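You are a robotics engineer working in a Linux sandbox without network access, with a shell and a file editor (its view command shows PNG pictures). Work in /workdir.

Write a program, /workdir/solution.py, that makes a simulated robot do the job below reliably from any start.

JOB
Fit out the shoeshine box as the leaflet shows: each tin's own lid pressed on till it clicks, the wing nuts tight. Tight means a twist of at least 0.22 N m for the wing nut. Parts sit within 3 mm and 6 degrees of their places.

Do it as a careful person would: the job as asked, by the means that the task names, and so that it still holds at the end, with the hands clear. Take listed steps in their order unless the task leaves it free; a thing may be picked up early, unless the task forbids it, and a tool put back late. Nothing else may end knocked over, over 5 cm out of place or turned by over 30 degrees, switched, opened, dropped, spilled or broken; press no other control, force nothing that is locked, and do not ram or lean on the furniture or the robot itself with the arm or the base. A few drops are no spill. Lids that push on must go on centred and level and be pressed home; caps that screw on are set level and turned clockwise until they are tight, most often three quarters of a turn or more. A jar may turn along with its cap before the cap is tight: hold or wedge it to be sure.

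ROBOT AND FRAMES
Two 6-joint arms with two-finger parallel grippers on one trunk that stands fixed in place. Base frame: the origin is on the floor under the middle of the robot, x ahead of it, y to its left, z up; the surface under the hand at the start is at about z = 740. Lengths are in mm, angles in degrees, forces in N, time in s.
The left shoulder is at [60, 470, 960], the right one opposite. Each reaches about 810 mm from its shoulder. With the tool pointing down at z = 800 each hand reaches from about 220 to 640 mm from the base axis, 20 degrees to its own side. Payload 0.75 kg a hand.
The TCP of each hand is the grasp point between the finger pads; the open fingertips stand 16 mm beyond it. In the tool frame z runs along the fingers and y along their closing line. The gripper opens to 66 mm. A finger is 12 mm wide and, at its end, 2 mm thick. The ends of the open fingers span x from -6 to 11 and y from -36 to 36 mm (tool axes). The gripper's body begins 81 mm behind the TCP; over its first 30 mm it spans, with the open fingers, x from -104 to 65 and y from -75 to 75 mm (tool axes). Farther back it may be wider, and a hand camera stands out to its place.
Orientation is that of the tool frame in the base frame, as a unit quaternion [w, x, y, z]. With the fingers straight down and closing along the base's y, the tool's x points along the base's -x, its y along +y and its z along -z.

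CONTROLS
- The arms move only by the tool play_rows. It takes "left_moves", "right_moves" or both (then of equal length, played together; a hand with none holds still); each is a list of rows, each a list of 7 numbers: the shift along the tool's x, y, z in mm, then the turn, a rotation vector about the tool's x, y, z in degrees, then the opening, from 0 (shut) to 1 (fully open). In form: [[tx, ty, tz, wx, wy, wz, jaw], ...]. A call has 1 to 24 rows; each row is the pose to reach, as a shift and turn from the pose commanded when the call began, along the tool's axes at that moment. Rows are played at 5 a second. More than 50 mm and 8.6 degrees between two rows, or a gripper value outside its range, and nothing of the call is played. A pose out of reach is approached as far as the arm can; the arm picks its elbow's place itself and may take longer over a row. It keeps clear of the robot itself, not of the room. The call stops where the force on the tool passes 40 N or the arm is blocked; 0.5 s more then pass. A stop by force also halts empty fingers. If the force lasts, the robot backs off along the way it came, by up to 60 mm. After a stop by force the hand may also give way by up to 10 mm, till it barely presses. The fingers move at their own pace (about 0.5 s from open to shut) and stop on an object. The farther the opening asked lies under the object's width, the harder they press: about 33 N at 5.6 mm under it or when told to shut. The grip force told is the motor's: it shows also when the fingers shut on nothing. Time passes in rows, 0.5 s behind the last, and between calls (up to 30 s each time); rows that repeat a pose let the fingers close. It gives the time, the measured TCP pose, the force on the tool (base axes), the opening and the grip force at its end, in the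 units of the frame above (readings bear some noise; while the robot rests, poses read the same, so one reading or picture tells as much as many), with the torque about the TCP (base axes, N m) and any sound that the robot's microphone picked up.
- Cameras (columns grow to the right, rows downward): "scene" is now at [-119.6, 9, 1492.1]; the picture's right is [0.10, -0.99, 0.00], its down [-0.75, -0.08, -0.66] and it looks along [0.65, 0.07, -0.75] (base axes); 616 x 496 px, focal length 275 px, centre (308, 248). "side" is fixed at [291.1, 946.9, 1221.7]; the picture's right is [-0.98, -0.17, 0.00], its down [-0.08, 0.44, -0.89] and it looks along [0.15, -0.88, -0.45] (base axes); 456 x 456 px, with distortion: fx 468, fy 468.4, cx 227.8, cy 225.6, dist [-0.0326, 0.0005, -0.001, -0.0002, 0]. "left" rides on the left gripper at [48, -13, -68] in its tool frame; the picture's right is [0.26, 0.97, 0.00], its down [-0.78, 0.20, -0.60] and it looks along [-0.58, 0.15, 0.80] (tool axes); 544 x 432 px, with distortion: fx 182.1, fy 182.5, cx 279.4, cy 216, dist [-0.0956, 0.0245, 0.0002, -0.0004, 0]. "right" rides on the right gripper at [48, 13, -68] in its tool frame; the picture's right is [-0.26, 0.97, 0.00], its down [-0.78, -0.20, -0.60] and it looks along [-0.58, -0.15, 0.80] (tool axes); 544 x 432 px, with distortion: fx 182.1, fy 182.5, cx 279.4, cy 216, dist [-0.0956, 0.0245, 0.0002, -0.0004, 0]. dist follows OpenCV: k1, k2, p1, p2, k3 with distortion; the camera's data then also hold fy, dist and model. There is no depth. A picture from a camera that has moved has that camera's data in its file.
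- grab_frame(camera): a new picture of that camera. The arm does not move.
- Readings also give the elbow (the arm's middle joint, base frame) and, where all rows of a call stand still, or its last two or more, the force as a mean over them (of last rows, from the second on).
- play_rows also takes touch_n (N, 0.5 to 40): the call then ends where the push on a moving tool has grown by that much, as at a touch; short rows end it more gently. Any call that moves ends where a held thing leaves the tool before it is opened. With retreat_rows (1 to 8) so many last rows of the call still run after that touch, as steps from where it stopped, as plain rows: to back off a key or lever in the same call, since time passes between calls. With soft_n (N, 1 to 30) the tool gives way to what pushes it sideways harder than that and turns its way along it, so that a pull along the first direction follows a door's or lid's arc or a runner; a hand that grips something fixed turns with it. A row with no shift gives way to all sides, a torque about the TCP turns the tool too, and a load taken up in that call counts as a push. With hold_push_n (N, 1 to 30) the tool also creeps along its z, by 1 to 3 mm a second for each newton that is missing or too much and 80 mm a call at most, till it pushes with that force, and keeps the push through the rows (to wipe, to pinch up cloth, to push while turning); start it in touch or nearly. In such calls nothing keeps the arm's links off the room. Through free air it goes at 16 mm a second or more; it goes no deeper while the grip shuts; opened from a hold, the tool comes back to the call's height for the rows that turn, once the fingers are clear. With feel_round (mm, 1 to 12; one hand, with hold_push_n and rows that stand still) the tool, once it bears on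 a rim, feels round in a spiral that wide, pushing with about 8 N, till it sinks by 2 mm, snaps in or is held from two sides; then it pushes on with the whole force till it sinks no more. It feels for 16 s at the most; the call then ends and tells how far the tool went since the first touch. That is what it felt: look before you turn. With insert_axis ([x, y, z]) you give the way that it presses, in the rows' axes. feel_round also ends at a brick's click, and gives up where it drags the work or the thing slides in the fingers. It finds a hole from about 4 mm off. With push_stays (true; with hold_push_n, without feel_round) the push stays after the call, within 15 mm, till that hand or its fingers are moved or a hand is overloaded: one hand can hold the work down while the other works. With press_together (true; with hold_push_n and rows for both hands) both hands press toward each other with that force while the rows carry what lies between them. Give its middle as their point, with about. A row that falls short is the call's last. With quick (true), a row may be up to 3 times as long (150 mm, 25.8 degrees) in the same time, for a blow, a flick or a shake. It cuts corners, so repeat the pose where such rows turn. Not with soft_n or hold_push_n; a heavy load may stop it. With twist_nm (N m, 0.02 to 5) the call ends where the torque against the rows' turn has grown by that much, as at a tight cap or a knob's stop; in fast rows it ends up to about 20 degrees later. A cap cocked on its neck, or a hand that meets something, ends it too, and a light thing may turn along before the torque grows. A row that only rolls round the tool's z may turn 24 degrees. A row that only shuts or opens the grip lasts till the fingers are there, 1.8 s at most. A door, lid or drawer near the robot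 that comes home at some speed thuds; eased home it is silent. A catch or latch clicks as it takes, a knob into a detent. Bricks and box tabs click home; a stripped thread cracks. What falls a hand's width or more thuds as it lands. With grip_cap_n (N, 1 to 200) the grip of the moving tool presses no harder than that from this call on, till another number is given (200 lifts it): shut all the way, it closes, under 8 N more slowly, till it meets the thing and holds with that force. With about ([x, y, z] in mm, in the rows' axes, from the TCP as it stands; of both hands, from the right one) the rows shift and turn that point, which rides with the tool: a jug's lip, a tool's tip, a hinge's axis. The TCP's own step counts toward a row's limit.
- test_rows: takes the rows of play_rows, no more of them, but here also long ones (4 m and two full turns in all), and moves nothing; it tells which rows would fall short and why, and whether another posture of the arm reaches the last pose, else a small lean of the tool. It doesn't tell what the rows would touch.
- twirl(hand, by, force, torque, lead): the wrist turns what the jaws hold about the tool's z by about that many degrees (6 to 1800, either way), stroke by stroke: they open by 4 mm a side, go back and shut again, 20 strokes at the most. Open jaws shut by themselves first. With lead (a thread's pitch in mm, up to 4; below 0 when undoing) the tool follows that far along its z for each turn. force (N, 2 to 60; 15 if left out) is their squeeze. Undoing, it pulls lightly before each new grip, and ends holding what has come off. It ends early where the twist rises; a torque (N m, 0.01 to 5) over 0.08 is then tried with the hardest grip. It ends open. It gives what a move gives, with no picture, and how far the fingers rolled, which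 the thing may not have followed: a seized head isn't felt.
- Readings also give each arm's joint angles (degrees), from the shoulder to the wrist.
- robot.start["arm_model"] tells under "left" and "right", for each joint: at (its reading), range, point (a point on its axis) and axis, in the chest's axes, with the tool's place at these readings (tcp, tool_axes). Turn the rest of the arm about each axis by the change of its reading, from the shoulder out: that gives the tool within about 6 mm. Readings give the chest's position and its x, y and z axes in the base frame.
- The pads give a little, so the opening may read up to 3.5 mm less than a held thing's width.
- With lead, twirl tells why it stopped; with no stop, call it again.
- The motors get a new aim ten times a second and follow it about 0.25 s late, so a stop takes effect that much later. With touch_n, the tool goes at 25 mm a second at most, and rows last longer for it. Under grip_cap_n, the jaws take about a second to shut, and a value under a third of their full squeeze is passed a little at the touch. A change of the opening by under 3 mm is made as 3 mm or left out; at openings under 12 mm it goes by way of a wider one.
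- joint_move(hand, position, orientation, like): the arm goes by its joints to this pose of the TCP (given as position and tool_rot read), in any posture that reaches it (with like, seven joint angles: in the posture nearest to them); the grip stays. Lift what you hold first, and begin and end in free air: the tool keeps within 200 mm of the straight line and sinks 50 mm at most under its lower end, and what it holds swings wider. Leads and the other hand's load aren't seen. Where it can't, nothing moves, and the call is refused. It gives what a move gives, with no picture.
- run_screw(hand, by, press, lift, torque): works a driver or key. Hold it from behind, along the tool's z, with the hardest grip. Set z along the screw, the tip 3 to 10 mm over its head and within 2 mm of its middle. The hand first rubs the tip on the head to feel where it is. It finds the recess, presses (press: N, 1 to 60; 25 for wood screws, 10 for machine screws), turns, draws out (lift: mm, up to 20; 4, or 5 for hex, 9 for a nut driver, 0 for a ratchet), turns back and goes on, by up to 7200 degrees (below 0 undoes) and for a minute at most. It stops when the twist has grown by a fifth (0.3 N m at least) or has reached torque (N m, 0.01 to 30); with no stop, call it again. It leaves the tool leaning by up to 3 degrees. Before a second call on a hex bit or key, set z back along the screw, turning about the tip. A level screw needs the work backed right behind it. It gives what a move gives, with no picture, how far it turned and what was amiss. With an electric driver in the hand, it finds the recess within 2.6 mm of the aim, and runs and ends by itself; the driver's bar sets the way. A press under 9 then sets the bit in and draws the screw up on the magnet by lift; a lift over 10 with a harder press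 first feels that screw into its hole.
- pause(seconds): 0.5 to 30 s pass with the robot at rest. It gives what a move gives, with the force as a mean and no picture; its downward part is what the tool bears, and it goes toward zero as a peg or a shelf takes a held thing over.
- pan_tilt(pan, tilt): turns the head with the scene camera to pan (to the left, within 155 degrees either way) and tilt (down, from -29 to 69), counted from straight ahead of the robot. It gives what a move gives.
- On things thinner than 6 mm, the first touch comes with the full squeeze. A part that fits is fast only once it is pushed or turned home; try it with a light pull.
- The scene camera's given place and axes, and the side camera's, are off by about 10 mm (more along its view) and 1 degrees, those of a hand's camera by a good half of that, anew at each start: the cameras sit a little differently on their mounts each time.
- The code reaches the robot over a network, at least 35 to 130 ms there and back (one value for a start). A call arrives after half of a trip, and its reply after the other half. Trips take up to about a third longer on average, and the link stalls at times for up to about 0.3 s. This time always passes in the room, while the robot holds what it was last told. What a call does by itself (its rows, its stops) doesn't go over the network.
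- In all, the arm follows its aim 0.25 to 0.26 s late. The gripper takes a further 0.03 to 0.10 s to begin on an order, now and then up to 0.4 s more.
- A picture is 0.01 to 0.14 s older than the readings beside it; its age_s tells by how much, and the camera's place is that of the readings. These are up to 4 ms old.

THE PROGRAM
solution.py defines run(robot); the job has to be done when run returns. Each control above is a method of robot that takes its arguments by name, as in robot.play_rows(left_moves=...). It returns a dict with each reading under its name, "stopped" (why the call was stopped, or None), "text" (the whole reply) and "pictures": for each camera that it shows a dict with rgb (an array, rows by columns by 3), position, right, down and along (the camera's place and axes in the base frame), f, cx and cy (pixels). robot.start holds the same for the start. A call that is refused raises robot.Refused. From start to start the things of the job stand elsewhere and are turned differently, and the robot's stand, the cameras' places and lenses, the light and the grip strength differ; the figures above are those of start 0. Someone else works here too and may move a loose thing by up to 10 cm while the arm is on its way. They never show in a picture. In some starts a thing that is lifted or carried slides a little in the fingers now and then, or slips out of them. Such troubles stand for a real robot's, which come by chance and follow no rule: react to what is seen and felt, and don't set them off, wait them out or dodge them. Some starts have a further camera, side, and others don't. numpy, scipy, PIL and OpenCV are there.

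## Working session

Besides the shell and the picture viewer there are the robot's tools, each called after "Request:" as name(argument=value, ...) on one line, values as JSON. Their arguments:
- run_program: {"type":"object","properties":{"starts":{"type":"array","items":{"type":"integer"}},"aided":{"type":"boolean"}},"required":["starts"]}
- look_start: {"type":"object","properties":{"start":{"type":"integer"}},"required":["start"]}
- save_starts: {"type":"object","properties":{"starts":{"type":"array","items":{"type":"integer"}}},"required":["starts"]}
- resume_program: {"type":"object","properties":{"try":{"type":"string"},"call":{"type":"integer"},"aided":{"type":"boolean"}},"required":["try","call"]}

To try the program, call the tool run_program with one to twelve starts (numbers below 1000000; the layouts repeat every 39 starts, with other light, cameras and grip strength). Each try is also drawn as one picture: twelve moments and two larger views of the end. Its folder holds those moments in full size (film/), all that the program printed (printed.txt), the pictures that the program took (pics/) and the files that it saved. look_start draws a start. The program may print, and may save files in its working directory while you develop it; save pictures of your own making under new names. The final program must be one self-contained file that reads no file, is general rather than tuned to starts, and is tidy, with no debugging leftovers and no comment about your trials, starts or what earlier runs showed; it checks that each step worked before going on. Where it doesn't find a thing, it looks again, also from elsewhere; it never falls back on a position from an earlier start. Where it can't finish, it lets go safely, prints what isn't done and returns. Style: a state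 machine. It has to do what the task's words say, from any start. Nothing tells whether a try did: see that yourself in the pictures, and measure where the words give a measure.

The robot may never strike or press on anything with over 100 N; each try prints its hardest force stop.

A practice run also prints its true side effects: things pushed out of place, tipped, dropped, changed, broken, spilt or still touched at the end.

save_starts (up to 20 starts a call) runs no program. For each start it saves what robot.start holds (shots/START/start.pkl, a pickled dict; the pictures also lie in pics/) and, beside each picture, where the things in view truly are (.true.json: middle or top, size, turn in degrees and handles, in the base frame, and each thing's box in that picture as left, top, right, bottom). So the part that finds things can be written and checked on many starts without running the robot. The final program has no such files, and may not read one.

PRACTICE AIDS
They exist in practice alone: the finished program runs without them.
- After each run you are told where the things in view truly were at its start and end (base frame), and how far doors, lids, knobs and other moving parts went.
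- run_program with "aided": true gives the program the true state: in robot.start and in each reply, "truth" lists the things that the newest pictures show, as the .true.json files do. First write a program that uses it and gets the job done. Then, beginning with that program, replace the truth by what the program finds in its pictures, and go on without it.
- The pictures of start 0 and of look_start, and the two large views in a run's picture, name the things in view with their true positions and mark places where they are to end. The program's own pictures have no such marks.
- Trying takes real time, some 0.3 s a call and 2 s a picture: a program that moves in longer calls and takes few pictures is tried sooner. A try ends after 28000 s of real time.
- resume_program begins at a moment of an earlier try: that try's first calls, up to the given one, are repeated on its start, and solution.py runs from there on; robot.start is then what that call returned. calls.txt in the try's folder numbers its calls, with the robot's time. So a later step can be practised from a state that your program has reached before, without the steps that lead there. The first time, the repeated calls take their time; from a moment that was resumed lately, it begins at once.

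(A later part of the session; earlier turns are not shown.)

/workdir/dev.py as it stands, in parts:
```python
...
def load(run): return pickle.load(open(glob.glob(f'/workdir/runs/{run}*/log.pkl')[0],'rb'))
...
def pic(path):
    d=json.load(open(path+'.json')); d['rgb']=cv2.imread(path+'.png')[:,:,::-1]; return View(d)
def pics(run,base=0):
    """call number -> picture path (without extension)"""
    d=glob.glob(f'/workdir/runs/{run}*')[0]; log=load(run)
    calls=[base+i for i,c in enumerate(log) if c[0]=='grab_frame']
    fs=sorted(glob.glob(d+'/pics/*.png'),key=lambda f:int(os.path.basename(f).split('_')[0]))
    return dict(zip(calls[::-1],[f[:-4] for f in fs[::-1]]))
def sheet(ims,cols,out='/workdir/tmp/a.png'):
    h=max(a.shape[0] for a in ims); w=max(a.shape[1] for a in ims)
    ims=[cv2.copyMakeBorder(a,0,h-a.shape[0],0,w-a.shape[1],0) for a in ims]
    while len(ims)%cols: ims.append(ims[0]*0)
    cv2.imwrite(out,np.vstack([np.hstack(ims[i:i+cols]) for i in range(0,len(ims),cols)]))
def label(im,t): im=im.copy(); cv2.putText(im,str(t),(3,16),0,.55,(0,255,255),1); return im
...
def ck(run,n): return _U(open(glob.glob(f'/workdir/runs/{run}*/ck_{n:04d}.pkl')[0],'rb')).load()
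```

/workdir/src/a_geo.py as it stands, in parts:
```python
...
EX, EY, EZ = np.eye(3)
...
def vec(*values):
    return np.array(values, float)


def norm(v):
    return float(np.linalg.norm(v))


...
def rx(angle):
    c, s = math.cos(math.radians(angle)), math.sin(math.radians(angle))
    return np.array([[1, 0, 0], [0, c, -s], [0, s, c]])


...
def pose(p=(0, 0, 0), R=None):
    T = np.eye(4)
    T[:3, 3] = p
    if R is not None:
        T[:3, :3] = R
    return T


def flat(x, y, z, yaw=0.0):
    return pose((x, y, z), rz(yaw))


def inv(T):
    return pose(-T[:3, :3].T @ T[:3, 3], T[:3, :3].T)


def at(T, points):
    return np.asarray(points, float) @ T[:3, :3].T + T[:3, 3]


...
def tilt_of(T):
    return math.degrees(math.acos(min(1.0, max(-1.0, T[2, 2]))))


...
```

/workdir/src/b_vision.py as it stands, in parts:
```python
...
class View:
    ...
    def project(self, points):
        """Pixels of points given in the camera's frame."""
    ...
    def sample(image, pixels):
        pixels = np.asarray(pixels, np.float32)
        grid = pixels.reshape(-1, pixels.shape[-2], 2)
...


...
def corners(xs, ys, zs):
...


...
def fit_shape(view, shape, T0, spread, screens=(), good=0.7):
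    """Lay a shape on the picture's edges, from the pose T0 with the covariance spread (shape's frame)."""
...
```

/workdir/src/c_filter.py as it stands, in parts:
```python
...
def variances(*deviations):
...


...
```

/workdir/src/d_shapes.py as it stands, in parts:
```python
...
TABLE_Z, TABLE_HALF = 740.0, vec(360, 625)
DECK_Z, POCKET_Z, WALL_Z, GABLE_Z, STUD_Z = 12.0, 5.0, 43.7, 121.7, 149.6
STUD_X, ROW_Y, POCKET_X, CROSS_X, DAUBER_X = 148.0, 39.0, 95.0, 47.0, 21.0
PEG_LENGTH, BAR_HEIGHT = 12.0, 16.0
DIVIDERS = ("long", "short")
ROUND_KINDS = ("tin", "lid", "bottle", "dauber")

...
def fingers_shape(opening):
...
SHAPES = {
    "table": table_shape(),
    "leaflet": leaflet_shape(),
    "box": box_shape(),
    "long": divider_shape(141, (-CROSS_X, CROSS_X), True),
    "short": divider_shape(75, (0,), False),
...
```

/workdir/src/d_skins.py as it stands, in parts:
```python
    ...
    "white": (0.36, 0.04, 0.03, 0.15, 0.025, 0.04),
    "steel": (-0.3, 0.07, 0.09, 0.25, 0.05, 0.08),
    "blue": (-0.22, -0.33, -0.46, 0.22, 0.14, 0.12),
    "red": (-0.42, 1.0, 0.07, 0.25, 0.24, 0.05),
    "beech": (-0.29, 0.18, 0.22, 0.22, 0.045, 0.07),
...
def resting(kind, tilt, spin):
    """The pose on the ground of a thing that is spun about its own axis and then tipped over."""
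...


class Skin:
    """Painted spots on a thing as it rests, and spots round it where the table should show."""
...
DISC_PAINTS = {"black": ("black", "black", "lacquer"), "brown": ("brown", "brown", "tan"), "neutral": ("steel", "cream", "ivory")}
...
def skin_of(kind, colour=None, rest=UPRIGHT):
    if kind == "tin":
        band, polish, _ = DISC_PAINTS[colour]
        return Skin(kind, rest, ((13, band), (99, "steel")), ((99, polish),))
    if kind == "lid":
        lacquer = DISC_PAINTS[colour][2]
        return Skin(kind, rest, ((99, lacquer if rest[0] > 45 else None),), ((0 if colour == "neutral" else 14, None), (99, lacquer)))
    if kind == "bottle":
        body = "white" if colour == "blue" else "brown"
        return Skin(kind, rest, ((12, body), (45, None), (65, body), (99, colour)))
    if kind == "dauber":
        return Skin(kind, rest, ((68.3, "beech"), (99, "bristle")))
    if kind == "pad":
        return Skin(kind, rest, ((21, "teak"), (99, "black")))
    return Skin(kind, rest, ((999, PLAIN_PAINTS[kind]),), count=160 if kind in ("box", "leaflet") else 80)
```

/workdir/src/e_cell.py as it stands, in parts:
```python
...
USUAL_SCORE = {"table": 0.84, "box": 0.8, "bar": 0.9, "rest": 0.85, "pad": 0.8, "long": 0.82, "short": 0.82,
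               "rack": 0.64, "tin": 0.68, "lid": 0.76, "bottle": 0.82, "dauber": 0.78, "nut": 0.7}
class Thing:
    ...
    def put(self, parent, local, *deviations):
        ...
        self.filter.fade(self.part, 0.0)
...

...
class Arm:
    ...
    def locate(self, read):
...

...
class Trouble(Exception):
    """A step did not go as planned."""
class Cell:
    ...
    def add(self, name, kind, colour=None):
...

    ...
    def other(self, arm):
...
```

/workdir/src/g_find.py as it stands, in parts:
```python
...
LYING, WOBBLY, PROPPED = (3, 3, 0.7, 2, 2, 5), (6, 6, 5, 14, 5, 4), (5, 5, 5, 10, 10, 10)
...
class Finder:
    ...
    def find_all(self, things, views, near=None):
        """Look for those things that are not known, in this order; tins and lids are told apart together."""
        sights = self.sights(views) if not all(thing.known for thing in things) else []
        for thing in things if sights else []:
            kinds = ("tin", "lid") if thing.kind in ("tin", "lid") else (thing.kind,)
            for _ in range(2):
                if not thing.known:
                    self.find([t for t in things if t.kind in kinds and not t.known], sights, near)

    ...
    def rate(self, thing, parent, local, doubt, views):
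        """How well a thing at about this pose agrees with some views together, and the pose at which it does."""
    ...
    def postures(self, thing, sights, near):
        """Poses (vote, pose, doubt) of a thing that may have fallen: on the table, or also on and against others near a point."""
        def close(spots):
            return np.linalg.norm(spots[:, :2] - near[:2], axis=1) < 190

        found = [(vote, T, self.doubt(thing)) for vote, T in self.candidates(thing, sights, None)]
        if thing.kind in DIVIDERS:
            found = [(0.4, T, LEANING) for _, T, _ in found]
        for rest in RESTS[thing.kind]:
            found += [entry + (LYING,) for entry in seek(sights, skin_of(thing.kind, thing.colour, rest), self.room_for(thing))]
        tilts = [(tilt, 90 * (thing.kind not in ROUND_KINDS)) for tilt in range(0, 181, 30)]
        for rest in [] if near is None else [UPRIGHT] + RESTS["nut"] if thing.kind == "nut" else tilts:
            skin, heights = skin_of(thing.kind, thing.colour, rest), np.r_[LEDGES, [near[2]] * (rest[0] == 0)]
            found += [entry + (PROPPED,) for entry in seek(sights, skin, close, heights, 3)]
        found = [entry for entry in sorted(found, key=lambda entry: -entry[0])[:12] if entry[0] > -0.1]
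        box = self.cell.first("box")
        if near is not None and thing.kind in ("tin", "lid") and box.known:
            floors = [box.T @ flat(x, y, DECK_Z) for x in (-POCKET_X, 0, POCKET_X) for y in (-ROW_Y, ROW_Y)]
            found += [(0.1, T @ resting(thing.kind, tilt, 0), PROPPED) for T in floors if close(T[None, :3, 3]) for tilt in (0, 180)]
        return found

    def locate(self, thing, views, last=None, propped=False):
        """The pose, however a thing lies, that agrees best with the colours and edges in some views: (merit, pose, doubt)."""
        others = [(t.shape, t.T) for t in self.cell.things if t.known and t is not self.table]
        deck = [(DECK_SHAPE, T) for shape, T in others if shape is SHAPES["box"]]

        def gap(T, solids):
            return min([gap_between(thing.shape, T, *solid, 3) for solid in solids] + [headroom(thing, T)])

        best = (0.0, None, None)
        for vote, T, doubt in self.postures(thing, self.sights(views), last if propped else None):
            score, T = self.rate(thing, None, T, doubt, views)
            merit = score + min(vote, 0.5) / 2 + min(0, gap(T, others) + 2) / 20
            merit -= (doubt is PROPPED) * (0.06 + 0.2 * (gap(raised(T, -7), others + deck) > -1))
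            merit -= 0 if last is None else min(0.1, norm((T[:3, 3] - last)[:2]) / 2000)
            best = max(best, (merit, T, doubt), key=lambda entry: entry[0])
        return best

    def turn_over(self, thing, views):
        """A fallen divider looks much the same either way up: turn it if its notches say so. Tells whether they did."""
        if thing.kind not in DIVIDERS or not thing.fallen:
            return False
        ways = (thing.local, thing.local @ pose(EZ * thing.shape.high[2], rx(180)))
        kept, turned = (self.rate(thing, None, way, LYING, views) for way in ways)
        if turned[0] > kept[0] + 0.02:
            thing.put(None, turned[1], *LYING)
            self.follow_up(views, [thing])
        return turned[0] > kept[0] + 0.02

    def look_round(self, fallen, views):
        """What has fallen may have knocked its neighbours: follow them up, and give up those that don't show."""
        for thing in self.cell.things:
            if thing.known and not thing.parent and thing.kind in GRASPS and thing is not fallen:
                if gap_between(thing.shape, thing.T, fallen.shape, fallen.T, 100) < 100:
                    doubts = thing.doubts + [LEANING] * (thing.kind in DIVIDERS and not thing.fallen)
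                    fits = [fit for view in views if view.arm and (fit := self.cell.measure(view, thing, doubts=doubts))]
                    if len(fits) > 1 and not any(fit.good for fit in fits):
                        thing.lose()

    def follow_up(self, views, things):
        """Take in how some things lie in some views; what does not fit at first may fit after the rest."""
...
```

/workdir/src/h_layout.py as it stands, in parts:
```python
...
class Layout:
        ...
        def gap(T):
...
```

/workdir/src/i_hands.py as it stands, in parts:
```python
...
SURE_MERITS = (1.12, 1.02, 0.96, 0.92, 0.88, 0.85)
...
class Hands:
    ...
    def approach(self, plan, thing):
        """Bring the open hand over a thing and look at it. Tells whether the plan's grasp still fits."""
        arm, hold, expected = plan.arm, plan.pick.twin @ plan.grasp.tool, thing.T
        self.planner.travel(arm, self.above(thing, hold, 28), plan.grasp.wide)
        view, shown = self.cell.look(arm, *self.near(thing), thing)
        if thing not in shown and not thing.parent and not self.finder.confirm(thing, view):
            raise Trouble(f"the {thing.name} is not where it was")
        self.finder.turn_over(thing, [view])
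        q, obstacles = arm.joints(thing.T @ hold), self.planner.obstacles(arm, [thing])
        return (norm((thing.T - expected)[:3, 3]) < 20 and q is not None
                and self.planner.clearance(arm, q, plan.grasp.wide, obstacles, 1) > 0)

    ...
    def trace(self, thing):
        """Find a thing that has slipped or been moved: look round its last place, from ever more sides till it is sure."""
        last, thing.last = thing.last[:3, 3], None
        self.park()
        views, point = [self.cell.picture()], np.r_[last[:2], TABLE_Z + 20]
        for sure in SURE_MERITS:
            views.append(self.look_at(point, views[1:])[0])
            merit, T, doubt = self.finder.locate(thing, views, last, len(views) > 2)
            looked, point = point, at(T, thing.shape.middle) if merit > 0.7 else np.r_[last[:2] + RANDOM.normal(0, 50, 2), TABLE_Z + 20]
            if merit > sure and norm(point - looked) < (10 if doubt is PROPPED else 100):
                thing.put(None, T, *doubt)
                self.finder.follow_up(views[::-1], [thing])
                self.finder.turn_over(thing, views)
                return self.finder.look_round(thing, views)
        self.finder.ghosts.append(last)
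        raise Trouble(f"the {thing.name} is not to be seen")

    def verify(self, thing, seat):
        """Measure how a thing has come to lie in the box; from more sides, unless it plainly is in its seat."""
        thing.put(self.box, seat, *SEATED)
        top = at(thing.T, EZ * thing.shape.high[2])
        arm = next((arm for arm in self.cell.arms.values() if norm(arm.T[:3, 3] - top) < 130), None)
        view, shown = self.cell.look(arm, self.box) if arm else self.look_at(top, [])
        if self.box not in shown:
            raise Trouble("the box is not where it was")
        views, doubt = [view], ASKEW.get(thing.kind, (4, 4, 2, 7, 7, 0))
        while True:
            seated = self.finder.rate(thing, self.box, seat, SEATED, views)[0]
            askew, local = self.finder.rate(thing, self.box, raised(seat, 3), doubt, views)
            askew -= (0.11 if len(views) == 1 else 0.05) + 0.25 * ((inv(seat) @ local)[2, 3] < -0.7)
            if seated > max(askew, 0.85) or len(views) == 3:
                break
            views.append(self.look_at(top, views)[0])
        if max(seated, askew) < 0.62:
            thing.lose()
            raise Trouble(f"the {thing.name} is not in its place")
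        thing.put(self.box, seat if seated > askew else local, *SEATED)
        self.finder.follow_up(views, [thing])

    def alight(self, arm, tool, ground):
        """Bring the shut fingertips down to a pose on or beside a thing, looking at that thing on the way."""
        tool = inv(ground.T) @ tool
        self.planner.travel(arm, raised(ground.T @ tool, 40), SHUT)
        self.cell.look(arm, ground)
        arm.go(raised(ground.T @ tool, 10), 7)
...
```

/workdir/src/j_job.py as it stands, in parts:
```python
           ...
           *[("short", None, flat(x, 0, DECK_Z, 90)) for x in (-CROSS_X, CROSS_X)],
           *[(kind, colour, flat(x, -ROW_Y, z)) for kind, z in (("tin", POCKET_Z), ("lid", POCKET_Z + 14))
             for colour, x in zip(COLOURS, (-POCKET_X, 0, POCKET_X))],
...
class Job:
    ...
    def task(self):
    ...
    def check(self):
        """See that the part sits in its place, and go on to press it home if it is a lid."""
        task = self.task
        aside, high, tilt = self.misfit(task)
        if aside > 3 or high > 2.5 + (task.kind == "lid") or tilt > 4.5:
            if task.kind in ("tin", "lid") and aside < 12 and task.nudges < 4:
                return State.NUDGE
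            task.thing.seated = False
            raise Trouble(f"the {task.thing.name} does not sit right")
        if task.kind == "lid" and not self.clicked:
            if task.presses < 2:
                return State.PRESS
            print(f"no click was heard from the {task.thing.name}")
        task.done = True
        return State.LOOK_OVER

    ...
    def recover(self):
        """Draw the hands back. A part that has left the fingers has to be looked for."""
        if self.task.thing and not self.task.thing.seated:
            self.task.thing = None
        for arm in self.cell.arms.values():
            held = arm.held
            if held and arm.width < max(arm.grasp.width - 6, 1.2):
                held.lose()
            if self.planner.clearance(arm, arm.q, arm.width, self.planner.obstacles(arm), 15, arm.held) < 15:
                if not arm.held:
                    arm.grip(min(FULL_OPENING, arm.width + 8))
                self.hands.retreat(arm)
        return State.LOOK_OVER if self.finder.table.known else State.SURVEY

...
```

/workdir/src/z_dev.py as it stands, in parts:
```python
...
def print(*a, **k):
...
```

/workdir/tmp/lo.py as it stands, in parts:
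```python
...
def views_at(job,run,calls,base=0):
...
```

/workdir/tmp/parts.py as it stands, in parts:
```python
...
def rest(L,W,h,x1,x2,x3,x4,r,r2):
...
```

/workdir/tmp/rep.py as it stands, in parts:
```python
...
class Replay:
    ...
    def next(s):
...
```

```bash
cd /workdir && cat > tmp/ud.py <<'EOF'
from dev import *
def cams(run):
    base,items=pickle.load(open(glob.glob(f'/workdir/runs/{run}*/items.pkl')[0],'rb')); P=pics(run,base)
    return P,{it['call']:it['cam'] for it in items},items
def top_view(v,cam,c,half=40,s=3):
    g=np.arange(-half,half,1/s); pts=np.stack(np.meshgrid(g,g),-1); pts=np.concatenate([pts,0*pts[...,:1]],-1)+c
    im=v.sample(v.rgb,v.project(at(inv(cam),pts.reshape(-1,3))).reshape(len(g),len(g),2))
    return (255*(im[:,:,::-1]/255)**.8).astype(np.uint8)
if __name__=='__main__':
    P,C,items=cams('052_start195'); ims=[]
    for calls,c in (([70,72,74],(640,-309,761)),([112,114,117],(294,-265,750)),([158,160,162],(414,-565,761)),([202,204,207],(653,-430,750)),([259,261,264],(355,-356,750))):
        for k in calls: ims.append(label(top_view(pic(P[k]),C[k],vec(*c),48,2.2),k) if k in C else np.zeros((10,10,3),np.uint8))
    up=[it for it in items if it['kind'] in('tin','lid') and it['arm'] and not it['held'] and it['T'] is not None and norm(it['T'][:3,3])<170 and it['score']>.6 and tilt_of(it['cam']@it['T'])<20]
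    seen=set()
    for it in up:
        if (it['name'],it['call']//20) in seen or len(ims)>=30: continue
        seen.add((it['name'],it['call']//20)); T=it['cam']@it['T']
        ims.append(label(top_view(pic(P[it['call']]),it['cam'],at(T,EZ*SHAPES[it['kind']].high[2]),48,2.2),'%d %s'%(it['call'],it['name'])))
    sheet(ims,6)
EOF
./py tmp/ud.py
```

```text
(no output)
```

View /workdir/tmp/a.png

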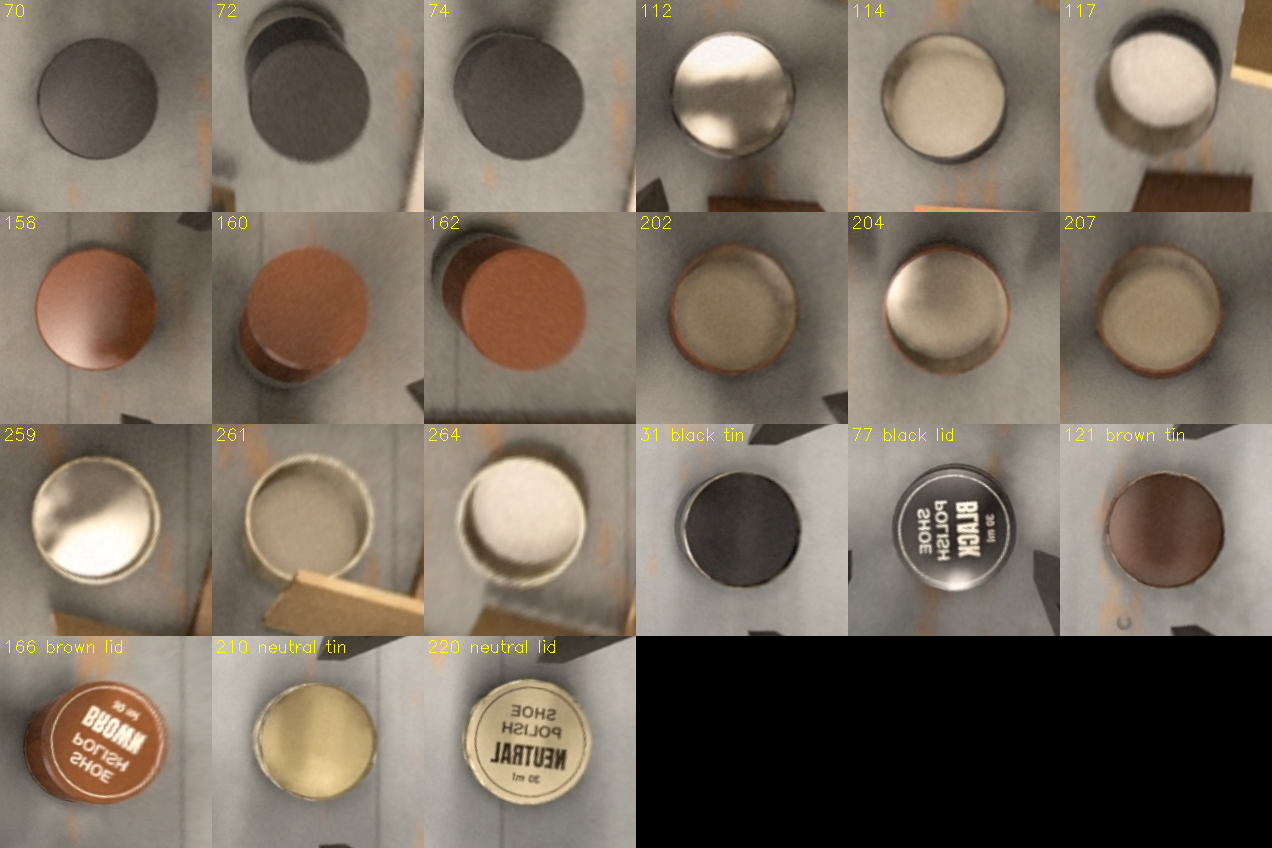

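```bash
cd /workdir && cat > tmp/ud2.py <<'EOF'
from lo import *
def thing_of(job,name): return next(t for t in job.things if t.name==name)
def both(job,th,c,V):
    out=[]
    for tilt in (0,180):
        r=[job.finder.rate(th,None,flat(*c,TABLE_Z)@resting(th.kind,tilt,0),LYING,vs)[0] for vs in [V]+[[v] for v in V]]
        out.append(' '.join('%.2f'%x for x in r))
    return ' | '.join(out)
S=[('black tin',[70,72,74],(640,-309)),('black lid',[112,114,117],(294,-265)),('brown tin',[158,160,162],(414,-565)),('brown lid',[202,204,207],(653,-430)),('neutral lid',[259,261,264],(355,-356))]
if __name__=='__main__':
  for name,calls,c in S:
    job=ck('052_start195',266); V=views_at(job,'052_start195',calls); th=thing_of(job,name); th.local=None
    print('flipped',name,both(job,th,c,V),flush=True)
  job=ck('045_start194',247); th=next(t for t in job.things if t.lost); V=views_at(job,'045_start194',[250,254]); 
  m,T,d=job.finder.locate(th,V,th.last[:3,3]); print(m,T[:3,3]); print('upright',th.name,both(job,th,T[:2,3],V))
EOF
./py tmp/ud2.py; cat tmp/rp.py | head -30; grep -h "locate" runs/0[34]*/trace.txt | grep "tin\|lid" | cut -c1-220 | head -60
```

```text
flipped black tin 0.79 0.84 0.84 0.79 | 1.03 1.09 1.05 1.01
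flipped black lid 0.61 0.49 0.67 0.71 | 0.93 0.93 0.98 1.00
flipped brown tin 0.82 1.06 0.72 0.78 | 1.07 1.21 1.02 1.01
flipped brown lid 0.58 0.56 0.65 0.54 | 0.83 0.97 0.99 0.89
flipped neutral lid 0.80 0.84 0.83 0.85 | 1.10 1.19 1.08 0.96
1.4036595490544799 [565.22 336.79 760.54]
upright black tin 1.14 1.12 1.14 | 1.15 1.22 1.11
# replay of a recorded survey through the real Job; usage: rp.py PATTERN [v]
from dev import *
from r1 import truth
def kind_of(n):
    for w in ('box','long','short','lid','tin','bottle','dauber','bar','pad','nut'):
        if w in n: return w
import dev
def old_survey(run):
    S=dev.__dict__.setdefault('_S',dev.SURVEY); dev.SURVEY=S if int(run[:3])>44 else (S[1],)+S[3:]
class Replay:
    class Refused(Exception): pass
    def __init__(s,run):
        old_survey(run); s.log=load(run); s.P=pics(run); s.i=0; s.start=s.log[0][2]
        for h in('left','right'): s.start['pictures'][h]['rgb']=np.zeros((432,544,3),np.uint8)
    def nxt(s): return next((i for i in range(s.i+1,len(s.log)) if s.log[i][0]=='grab_frame'),len(s.log))
    def play_rows(s,**k):
        h=list(k)[0]; c=[i for i in range(s.i+1,s.nxt()) if s.log[i][0]=='play_rows' and h in s.log[i][1]]
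        return s.log[c[-1] if c else s.i-1][2]
    def pan_tilt(s,**k): return {}
    def grab_frame(s,camera):
        s.i=s.nxt(); o=s.log[s.i][2]; d=dict(o['pictures'][camera]); d['rgb']=cv2.imread(s.P[s.i]+'.png')[:,:,::-1]; return dict(pictures={camera:d})
def start_of(run): return int(run.split('start')[1])
def errors(run,job):
    out={}
    for t in job.things:
        ts=[u for u in truth(start_of(run)%39) if kind_of(u['name'])==t.kind and (t.colour is None or t.colour in u['name'])]
        out[t.name]=max(out.get(t.name,0),999 if not t.known else min(norm(at(t.T,t.shape.middle)[:2]-u['centre'][:2]) for u in ts) if ts else 0)
    return out
def surveys(pat):
    rs=[os.path.basename(d) for d in sorted(glob.glob('/workdir/runs/'+pat))]
[304]   locate neutral tin 2 merit 0.82 (555.8 -603.2 767.6) tilt 90 yaw -127 (3, 3, 0.7, 2, 2, 5) cpu 2 true [([322.0, -3.0, 767.0], 0)]
[307]   locate neutral tin 3 merit 1.19 (332.1 -8.2 766.1) tilt 2 yaw 175 (5, 5, 5, 10, 10, 10) cpu 8 true [([322.0, -3.0, 767.0], 0)]
[310]   locate neutral tin 4 merit 1.15 (331.9 -9.3 766.0) tilt 1 yaw 146 (5, 5, 5, 10, 10, 10) cpu 11 true [([322.0, -3.0, 767.0], 0)]
[372]   locate brown tin 2 merit 1.36 (591.7 381.5 750.6) tilt 0 yaw -0 (3, 3, 0.02, 0.02, 0.02, 0.02) cpu 2 true [([594.0, 378.0, 751.0], 0)]
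[388]   locate brown tin 2 merit 1.29 (591.5 275.0 750.6) tilt 0 yaw -10 (3, 3, 0.02, 0.02, 0.02, 0.02) cpu 2 true [([594.0, 271.0, 751.0], 0)]
[68]   locate black lid 2 merit 0.75 (429.0 -116.4 745.1) tilt 180 yaw 0 (3, 3, 0.7, 2, 2, 5) cpu 1 true [([306.0, 344.0, 745.0], 0)]
[71]   locate black lid 3 merit 1.08 (781.4 115.4 797.2) tilt 147 yaw 163 (5, 5, 5, 10, 10, 10) cpu 9 true [([306.0, 344.0, 745.0], 0)]
[74]   locate black lid 4 merit 1.18 (782.2 106.0 797.3) tilt 147 yaw 155 (5, 5, 5, 10, 10, 10) cpu 12 true [([306.0, 344.0, 745.0], 0)]
[302]   locate black lid 2 merit 0.75 (487.6 214.4 745.1) tilt 0 yaw 0 (3, 3, 0.02, 0.02, 0.02, 0.02) cpu 1 true [([306.0, 344.0, 745.0], 0)]
[304]   locate black lid 3 merit 1.05 (785.4 111.9 800.7) tilt 157 yaw 160 (5, 5, 5, 10, 10, 10) cpu 7 true [([306.0, 344.0, 745.0], 0)]
[306]   locate black lid 4 merit 1.06 (774.6 232.6 781.9) tilt 133 yaw 163 (5, 5, 5, 10, 10, 10) cpu 10 true [([306.0, 344.0, 745.0], 0)]
[308]   locate black lid 5 merit 1.20 (785.4 113.1 798.7) tilt 150 yaw 158 (5, 5, 5, 10, 10, 10) cpu 11 true [([306.0, 344.0, 745.0], 0)]
[310]   locate black lid 6 merit 1.20 (786.4 106.3 797.1) tilt 149 yaw 153 (5, 5, 5, 10, 10, 10) cpu 14 true [([306.0, 344.0, 745.0], 0)]
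[317]   locate black lid 2 merit 0.72 (394.0 -541.0 745.1) tilt 0 yaw 0 (3, 3, 0.02, 0.02, 0.02, 0.02) cpu 1 true [([306.0, 344.0, 745.0], 0)]
[320]   locate black lid 3 merit 1.15 (780.1 109.7 799.4) tilt 146 yaw 156 (5, 5, 5, 10, 10, 10) cpu 8 true [([306.0, 344.0, 745.0], 0)]
[328]   locate black lid 2 merit 0.73 (487.3 161.4 745.1) tilt 0 yaw 0 (3, 3, 0.02, 0.02, 0.02, 0.02) cpu 1 true [([306.0, 344.0, 745.0], 0)]
[330]   locate black lid 3 merit 1.16 (785.5 115.0 800.4) tilt 152 yaw 156 (5, 5, 5, 10, 10, 10) cpu 9 true [([306.0, 344.0, 745.0], 0)]
[336]   locate black lid 2 merit 0.71 (485.8 190.4 745.1) tilt 0 yaw 0 (3, 3, 0.02, 0.02, 0.02, 0.02) cpu 1 true [([306.0, 344.0, 745.0], 0)]
[338]   locate black lid 3 merit 1.27 (781.5 101.0 799.6) tilt 153 yaw 148 (5, 5, 5, 10, 10, 10) cpu 11 true [([306.0, 344.0, 745.0], 0)]
[204]   locate black tin 2 merit 1.40 (409.6 305.6 750.6) tilt 0 yaw -15 (3, 3, 0.02, 0.02, 0.02, 0.02) cpu 2 true [([401.0, 311.0, 751.0], 0)]
[248]   locate brown tin 2 merit 0.64 (522.4 -110.1 750.6) tilt 0 yaw -78 (3, 3, 0.02, 0.02, 0.02, 0.02) cpu 2 true [([431.0, 134.0, 763.0], 180)]
[250]   locate brown tin 3 merit 0.83 (444.9 72.8 764.2) tilt 123 yaw 119 (5, 5, 5, 10, 10, 10) cpu 12 true [([431.0, 134.0, 763.0], 180)]
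[253]   locate brown tin 4 merit 0.82 (369.9 169.2 744.1) tilt 180 yaw 0 (5, 5, 5, 10, 10, 10) cpu 21 true [([431.0, 134.0, 763.0], 180)]
[256]   locate brown tin 5 merit 0.88 (366.0 160.8 745.3) tilt 180 yaw 0 (5, 5, 5, 10, 10, 10) cpu 22 true [([431.0, 134.0, 763.0], 180)]
[258]   locate brown tin 6 merit 0.86 (378.3 99.6 743.1) tilt 177 yaw -100 (5, 5, 5, 10, 10, 10) cpu 25 true [([431.0, 134.0, 763.0], 180)]
[280]   locate brown tin 9 merit 0.66 (246.8 -126.2 767.6) tilt 90 yaw 178 (3, 3, 0.7, 2, 2, 5) cpu 17 true [([431.0, 134.0, 763.0], 180)]
[284]   locate brown tin 2 merit 0.69 (234.6 -138.3 767.6) tilt 90 yaw 178 (3, 3, 0.7, 2, 2, 5) cpu 3 true [([431.0, 134.0, 763.0], 180)]
[286]   locate brown tin 3 merit 1.31 (294.9 47.0 821.1) tilt 121 yaw -170 (5, 5, 5, 10, 10, 10) cpu 8 true [([431.0, 134.0, 763.0], 180)]
[290]   locate brown tin 4 merit 0.90 (309.9 -8.1 827.5) tilt 114 yaw -170 (5, 5, 5, 10, 10, 10) cpu 15 true [([431.0, 134.0, 763.0], 180)]
[292]   locate brown tin 5 merit 0.69 (187.8 -302.8 761.4) tilt 100 yaw -3 (5, 5, 5, 10, 10, 10) cpu 17 true [([431.0, 134.0, 763.0], 180)]
[296]   locate brown tin 6 merit 0.71 (183.1 -300.4 769.8) tilt 60 yaw -31 (5, 5, 5, 10, 10, 10) cpu 19 true [([431.0, 134.0, 763.0], 180)]
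[317]   locate brown tin 9 merit 0.54 (256.7 650.7 767.6) tilt 90 yaw 152 (3, 3, 0.7, 2, 2, 5) cpu 16 true [([431.0, 134.0, 763.0], 180)]
[321]   locate brown tin 2 merit 0.70 (512.4 -451.1 767.6) tilt 90 yaw 55 (3, 3, 0.7, 2, 2, 5) cpu 2 true [([431.0, 134.0, 763.0], 180)]
[323]   locate brown tin 3 merit 0.79 (500.4 -106.7 750.6) tilt 180 yaw 0 (3, 3, 0.7, 2, 2, 5) cpu 8 true [([431.0, 134.0, 763.0], 180)]
[327]   locate brown tin 4 merit 0.77 (507.6 -446.8 767.6) tilt 90 yaw 53 (3, 3, 0.7, 2, 2, 5) cpu 13 true [([431.0, 134.0, 763.0], 180)]
[329]   locate brown tin 5 merit 0.56 (774.1 656.9 767.6) tilt 90 yaw -81 (3, 3, 0.7, 2, 2, 5) cpu 13 true [([431.0, 134.0, 763.0], 180)]
[333]   locate brown tin 6 merit 0.55 (773.7 656.2 767.6) tilt 90 yaw -81 (3, 3, 0.7, 2, 2, 5) cpu 15 true [([431.0, 134.0, 763.0], 180)]
[340]   locate brown tin 2 merit 0.58 (777.3 657.4 767.6) tilt 90 yaw -80 (3, 3, 0.7, 2, 2, 5) cpu 2 true [([431.0, 134.0, 763.0], 180)]
[343]   locate brown tin 3 merit 1.21 (335.0 -3.4 770.1) tilt 120 yaw -169 (5, 5, 5, 10, 10, 10) cpu 12 true [([431.0, 134.0, 763.0], 180)]
[346]   locate brown tin 4 merit 1.03 (659.6 -32.7 813.9) tilt 128 yaw 166 (5, 5, 5, 10, 10, 10) cpu 18 true [([431.0, 134.0, 763.0], 180)]
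[351]   locate brown tin 5 merit 0.79 (491.4 -5.3 745.5) tilt 180 yaw 0 (5, 5, 5, 10, 10, 10) cpu 16 true [([431.0, 134.0, 763.0], 180)]
[353]   locate brown tin 6 merit 0.73 (476.4 83.4 744.5) tilt 180 yaw 0 (5, 5, 5, 10, 10, 10) cpu 22 true [([431.0, 134.0, 763.0], 180)]
[250]   locate black tin 2 merit 1.47 (565.2 336.3 750.0) tilt 178 yaw -114 (3, 3, 0.7, 2, 2, 5) cpu 2 true [([565.0, 334.0, 751.0], 0)]
[428]   locate neutral tin 2 merit 0.73 (205.4 316.6 750.6) tilt 180 yaw 0 (3, 3, 0.7, 2, 2, 5) cpu 2 true [([422.0, -71.0, 760.0], 8)]
[432]   locate neutral tin 3 merit 1.03 (424.5 -68.6 754.9) tilt 172 yaw -118 (5, 5, 5, 10, 10, 10) cpu 8 true [([422.0, -71.0, 760.0], 8)]
[436]   locate neutral tin 4 merit 1.05 (424.4 -69.0 758.4) tilt 7 yaw 12 (5, 5, 5, 10, 10, 10) cpu 15 true [([422.0, -71.0, 760.0], 8)]
[444]   locate neutral tin 2 merit 0.62 (550.8 -646.4 767.6) tilt 90 yaw 43 (3, 3, 0.7, 2, 2, 5) cpu 2 true [([422.0, -71.0, 760.0], 8)]
[447]   locate neutral tin 3 merit 1.05 (422.7 -69.4 754.7) tilt 175 yaw -159 (5, 5, 5, 10, 10, 10) cpu 10 true [([422.0, -71.0, 760.0], 8)]
[449]   locate neutral tin 4 merit 1.14 (424.6 -68.8 757.9) tilt 8 yaw 6 (5, 5, 5, 10, 10, 10) cpu 19 true [([422.0, -71.0, 760.0], 8)]
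[457]   locate neutral tin 2 merit 0.54 (705.0 -293.3 750.6) tilt 180 yaw 0 (3, 3, 0.7, 2, 2, 5) cpu 2 true [([422.0, -71.0, 760.0], 8)]
[460]   locate neutral tin 3 merit 1.06 (424.0 -68.4 758.6) tilt 7 yaw 10 (5, 5, 5, 10, 10, 10) cpu 9 true [([422.0, -71.0, 760.0], 8)]
[465]   locate neutral tin 4 merit 1.08 (410.6 23.7 755.1) tilt 2 yaw -32 (5, 5, 5, 10, 10, 10) cpu 19 true [([422.0, -71.0, 760.0], 8)]
[467]   locate neutral tin 5 merit 1.16 (424.3 -68.9 757.6) tilt 8 yaw 15 (5, 5, 5, 10, 10, 10) cpu 23 true [([422.0, -71.0, 760.0], 8)]
[471]   locate neutral tin 6 merit 1.02 (423.7 -69.1 757.9) tilt 7 yaw 12 (5, 5, 5, 10, 10, 10) cpu 29 true [([422.0, -71.0, 760.0], 8)]
[485]   locate black lid 2 merit 0.61 (592.7 -596.8 745.1) tilt 0 yaw 0 (3, 3, 0.02, 0.02, 0.02, 0.02) cpu 1 true [([394.0, 119.0, 771.0], 17)]
[487]   locate black lid 3 merit 1.21 (463.1 186.8 767.0) tilt 88 yaw -81 (5, 5, 5, 10, 10, 10) cpu 9 true [([394.0, 119.0, 771.0], 17)]
[489]   locate black lid 4 merit 0.95 (400.6 121.4 760.2) tilt 175 yaw 34 (5, 5, 5, 10, 10, 10) cpu 18 true [([394.0, 119.0, 771.0], 17)]
[493]   locate black lid 5 merit 0.85 (396.0 122.9 764.4) tilt 167 yaw 64 (5, 5, 5, 10, 10, 10) cpu 25 true [([394.0, 119.0, 771.0], 17)]
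[495]   locate black lid 6 merit 0.84 (396.3 123.0 765.0) tilt 167 yaw 61 (5, 5, 5, 10, 10, 10) cpu 28 true [([394.0, 119.0, 771.0], 17)]
[497]   locate black lid 7 merit 0.78 (409.6 25.0 752.5) tilt 179 yaw -49 (5, 5, 5, 10, 10, 10) cpu 32 true [([394.0, 119.0, 771.0], 17)]
```

```bash
cd /workdir && cat > tmp/ud3.py <<'EOF'
from ud import *
def texture(v,T,kind,sc):
    """print on the face that is up"""
    z=SHAPES[kind].high[2]*(T[:3,2]@T[:3,3]<0)
    g=np.arange(-19,19.1,1.0); pts=corners(g,g,[z]); ok=np.linalg.norm(pts[:,:2],axis=1)<19
    im=np.log(v.sample(v.tone,v.project(at(T,pts)).reshape(len(g),len(g),2)).mean(2)+.04)
    d=abs(im-cv2.GaussianBlur(im,(0,0),2.0)).ravel()
    return d[ok].mean()
R=collections.defaultdict(list)
for run in ['044_start%d'%k for k in range(183,195)]:
    P,C,items=cams(run); seen=set()
    for it in items:
        if it['kind'] in('tin','lid') and it['arm'] and not it['held'] and it['T'] is not None and norm(it['T'][:3,3])<190 and it['score']>.55 and abs((it['cam']@it['T'])[2,3]-740)<3 and (it['name']) not in seen and it['call']>32:
            seen.add(it['name']); v=pic(P[it['call']]); k=it['kind']; sh=SHAPES[k]
            sc=[(SHAPES[q],T,0.3) for q,T in it['others']]+[(fingers_shape(round(max(0,it['arm'][0]))),it['arm'][1],0.7)]
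            s=[fit_shape(v,sh,T,variances(3,3,.9,2,2,1),sc).score/USUAL_SCORE[k] for T in (it['T'],it['T']@pose(EZ*sh.high[2],rx(180)))]
            R[it['name']].append((*s,texture(v,it['T'],k,sc)))
for n,r in R.items():
    r=np.array(r); print(n); print(' up',r[:,0]); print(' diff',r[:,1]-r[:,0]); print(' tex',r[:,2]*10)
P,C,items=cams('052_start195')
from ud2 import S
for name,calls,c in S:
    k=name.split()[1]; out=[]
    for q in calls:
        v=pic(P[q]); sh=SHAPES[k]; T=inv(C[q])@flat(*c,740)@resting(k,180,0); f=fit_shape(v,sh,T,variances(3,3,.9,2,2,1)); out.append(texture(v,f.T,k,[])*10)
    print(name,np.array(out))
EOF
./py tmp/ud3.py
```

```text
neutral tin
 up [0.88 1.13 0.97 1.08 0.97 1.03 1.09 1.08]
 diff [ 0.07 -0.16  0.01 -0.18 -0.06 -0.18 -0.3  -0.11]
 tex [0.08 0.04 0.02 0.07 0.03 0.07 0.04 0.06]
black tin
 up [1.17 1.16 1.06 1.06 0.94 1.05 1.07 1.17 1.1  1.13 1.07]
 diff [0.1  0.   0.19 0.12 0.17 0.01 0.11 0.05 0.08 0.02 0.03]
 tex [0.07 0.18 0.09 0.2  0.13 0.23 0.2  0.15 0.2  0.1  0.15]
brown tin
 up [1.21 1.19 1.15 1.17 0.96 1.12 1.03 1.25 1.06]
 diff [-0.3  -0.17 -0.14 -0.2   0.04 -0.18 -0.05 -0.26 -0.07]
 tex [0.07 0.16 0.15 0.18 0.12 0.2  0.17 0.14 0.11]
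black lid
 up [1.15 1.14 1.1  1.02 1.19 1.18 1.16]
 diff [-0.2  -0.   -0.1  -0.18 -0.29 -0.35 -0.27]
 tex [0.76 2.66 1.05 0.74 2.47 1.58 2.15]
brown lid
 up [1.16 1.12 1.14 1.1  1.13 1.11 1.15 1.03]
 diff [-0.22 -0.12 -0.15 -0.29 -0.2  -0.12 -0.1  -0.22]
 tex [1.66 1.51 1.77 1.35 1.85 1.37 0.47 0.46]
neutral lid
 up [1.16 1.05 1.06 0.98 1.18 0.96 1.11 1.1 ]
 diff [-0.19  0.06  0.04  0.06 -0.28  0.04 -0.12 -0.01]
 tex [1.65 0.68 1.56 0.95 1.55 0.91 1.24 1.47]
black tin [0.14 0.13 0.14]
black lid [0.36 0.08 0.25]
brown tin [0.14 0.11 0.11]
brown lid [0.12 0.14 0.12]
neutral lid [0.23 0.08 0.12]
```

```bash
cd /workdir && cp -r src src_bak15 && cat > tmp/e1.py <<'EOF'
from tmp.ed import *
sub('d_skins','''    "steel": (-0.3, 0.07, 0.09, 0.25, 0.05, 0.08),
''','''    "steel": (-0.3, 0.07, 0.09, 0.25, 0.05, 0.08),
    "tinplate": (0.15, 0.06, 0.12, 0.28, 0.035, 0.055),
''')
sub('d_skins','''        band, polish, _ = DISC_PAINTS[colour]
        return Skin(kind, rest, ((13, band), (99, "steel")), ((99, polish),))''','''        band, polish, lacquer = DISC_PAINTS[colour]
        return Skin(kind, rest, ((0.01, lacquer), (13, band), (99, "steel")), ((99, polish),))''')
sub('d_skins','''        return Skin(kind, rest, ((99, lacquer if rest[0] > 45 else None),), ((0 if colour == "neutral" else 14, None), (99, lacquer)))''',
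'''        bands = (0.01, "tinplate"), (99, lacquer if rest[0] > 45 else None)
        return Skin(kind, rest, bands, ((0 if colour == "neutral" else 14, None), (99, lacquer)))''')
sub('d_shapes','''DIVIDERS = ("long", "short")
ROUND_KINDS = ("tin", "lid", "bottle", "dauber")''','''DIVIDERS, DISCS = ("long", "short"), ("tin", "lid")
ROUND_KINDS = DISCS + ("bottle", "dauber")''')
sub('d_shapes','PEG_LENGTH, BAR_HEIGHT = 12.0, 16.0','PEG_LENGTH, BAR_HEIGHT, LID_SEAT = 12.0, 16.0, 14.0')
sub('j_job','("lid", POCKET_Z + 14)','("lid", POCKET_Z + LID_SEAT)')
sub('g_find','''            kinds = ("tin", "lid") if thing.kind in ("tin", "lid") else (thing.kind,)''','''            kinds = DISCS if thing.kind in DISCS else (thing.kind,)''')
sub('g_find','''        if near is not None and thing.kind in ("tin", "lid") and box.known:
            floors = [box.T @ flat(x, y, DECK_Z) for x in (-POCKET_X, 0, POCKET_X) for y in (-ROW_Y, ROW_Y)]
''','''        if near is not None and thing.kind in DISCS and box.known:
            floors = [box.T @ flat(x, y, DECK_Z) for x in (-POCKET_X, 0, POCKET_X) for y in (-ROW_Y, ROW_Y)]
            floors += [t.T @ flat(0, 0, LID_SEAT + 6) for t in self.cell.things if t.kind == "tin" and t.known and t.seated]
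''')
sub('g_find','''            merit = score + min(vote, 0.5) / 2 + min(0, gap(T, others) + 2) / 20
''','''            caps = thing.kind == "lid" and tilt_of(T) < 40
            solids = [other for other in others if not (caps and other[0] is SHAPES["tin"])]
            merit = score - 0.1 * (thing.kind in DISCS and tilt_of(T) > 90) + min(vote, 0.5) / 2 + min(0, gap(T, solids) + 2) / 20
''')
cut('g_find','    def turn_over(self','    def look_round(','''    def turn_over(self, thing, views):
        """A fallen divider, a tin and a lid look much the same either way up: set right which way it is."""
        ways = sorted((thing.T, thing.T @ pose(EZ * thing.shape.high[2], rx(180))), key=tilt_of)
        (up, upright), (down, overturned) = (self.rate(thing, None, way, LYING, views) for way in ways)
        if thing.kind in DISCS:
            best = overturned if up < min(0.92, down - 0.12) else upright
        else:
            best = overturned if down + 0.02 * np.sign(ways[1][:3, 2] @ thing.T[:3, 2]) > up else upright
        if best[:3, 2] @ thing.T[:3, 2] < 0:
            thing.put(None, best, *LYING)
            self.follow_up(views, [thing])

''')
sub('i_hands','''        self.finder.turn_over(thing, [view])
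''','''        if thing.kind in DIVIDERS and thing.fallen:
            self.finder.turn_over(thing, [view])
''')
sub('i_hands','''        for sure in SURE_MERITS:
''','''        for sure in (9,) * (thing.kind in DISCS) + SURE_MERITS:
''')
sub('i_hands','''                self.finder.turn_over(thing, views)
                return''','''                if thing.kind in DISCS or thing.kind in DIVIDERS and thing.fallen:
                    self.finder.turn_over(thing, views)
                return''')
sub('i_hands','''        self.finder.follow_up(views, [thing])

    def alight''','''        self.finder.follow_up(views, [thing])
        if thing.kind in DISCS and len(views) == 3:
            self.finder.turn_over(thing, views)
            if thing.fallen:
                raise Trouble(f"the {thing.name} is upside down")

    def alight''')
sub('j_job','''            if task.kind in ("tin", "lid") and aside''','''            if task.kind in DISCS and aside''')
sub('j_job','''        if self.task.thing and not self.task.thing.seated:
            self.task.thing = None
''','''        if self.task.thing and not (self.task.thing.seated and self.task.thing.parent):
            self.task.thing.seated = False
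            self.task.thing, self.task.nudges, self.task.presses = None, 0, 0
''')
EOF
./py tmp/e1.py && cat src/c_filter.py | sed -n 30,93p
```

```text
    def seen_from(self, other):
        T = inv(other.T) @ self.T
        return Frame(T, self.slope - adjoint(inv(T)) @ other.slope)


class Filter:
    """One Kalman filter for the errors of the arms and cameras and for the poses of all things."""

    SIZE = 210

    def __init__(self):
        self.cov = np.zeros((self.SIZE, self.SIZE))
        self.owners, self.used = [], 0

    def enrol(self, owner, *deviations):
        spread = variances(*deviations)
        part = slice(self.used, self.used + len(spread))
        self.used = part.stop
        self.owners.append((owner, part))
        self.cov[part, part] = spread
        return part

    def origin(self):
        return Frame(np.eye(4), np.zeros((6, self.SIZE)))

    def spread(self, frame):
        return frame.slope @ self.cov @ frame.slope.T + 1e-6 * np.eye(6)

    def loosen(self, part, *deviations):
        self.cov[part, part] += variances(*deviations)

    def fade(self, part, share):
        """Keep only this share of what is known about some states."""
        self.cov[part, :] *= share
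        self.cov[:, part] *= share

    @contextlib.contextmanager
    def trial(self):
        """Take back, at the end, whatever was learnt meanwhile."""
        cov, states = self.cov.copy(), [dict(vars(owner)) for owner, _ in self.owners]
        try:
            yield
        finally:
            self.cov = cov
            for (owner, _), state in zip(self.owners, states):
                vars(owner).update(state)

    def observe(self, predict, fit, floor):
        """Take in a fit of the pose that predict() gives; floor is the least uncertainty of any fit."""
        soften = np.linalg.inv(np.eye(6) + fit.information @ floor)
        information, moved = soften @ fit.information, np.zeros(self.SIZE)
        for _ in range(3):
            frame = predict()
            pull = soften @ fit.gradient + information @ (unstep(inv(frame.T) @ fit.T) + frame.slope @ moved)
            cross = self.cov @ frame.slope.T
            gain = cross @ np.linalg.inv(np.eye(6) + information @ frame.slope @ cross)
            change = gain @ pull - moved
            for owner, part in self.owners:
                owner.correct(change[part])
            moved += change
            if np.abs(change).max() < 0.3:
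                break
        self.cov -= gain @ information @ cross.T
        self.cov = (self.cov + self.cov.T) / 2
```

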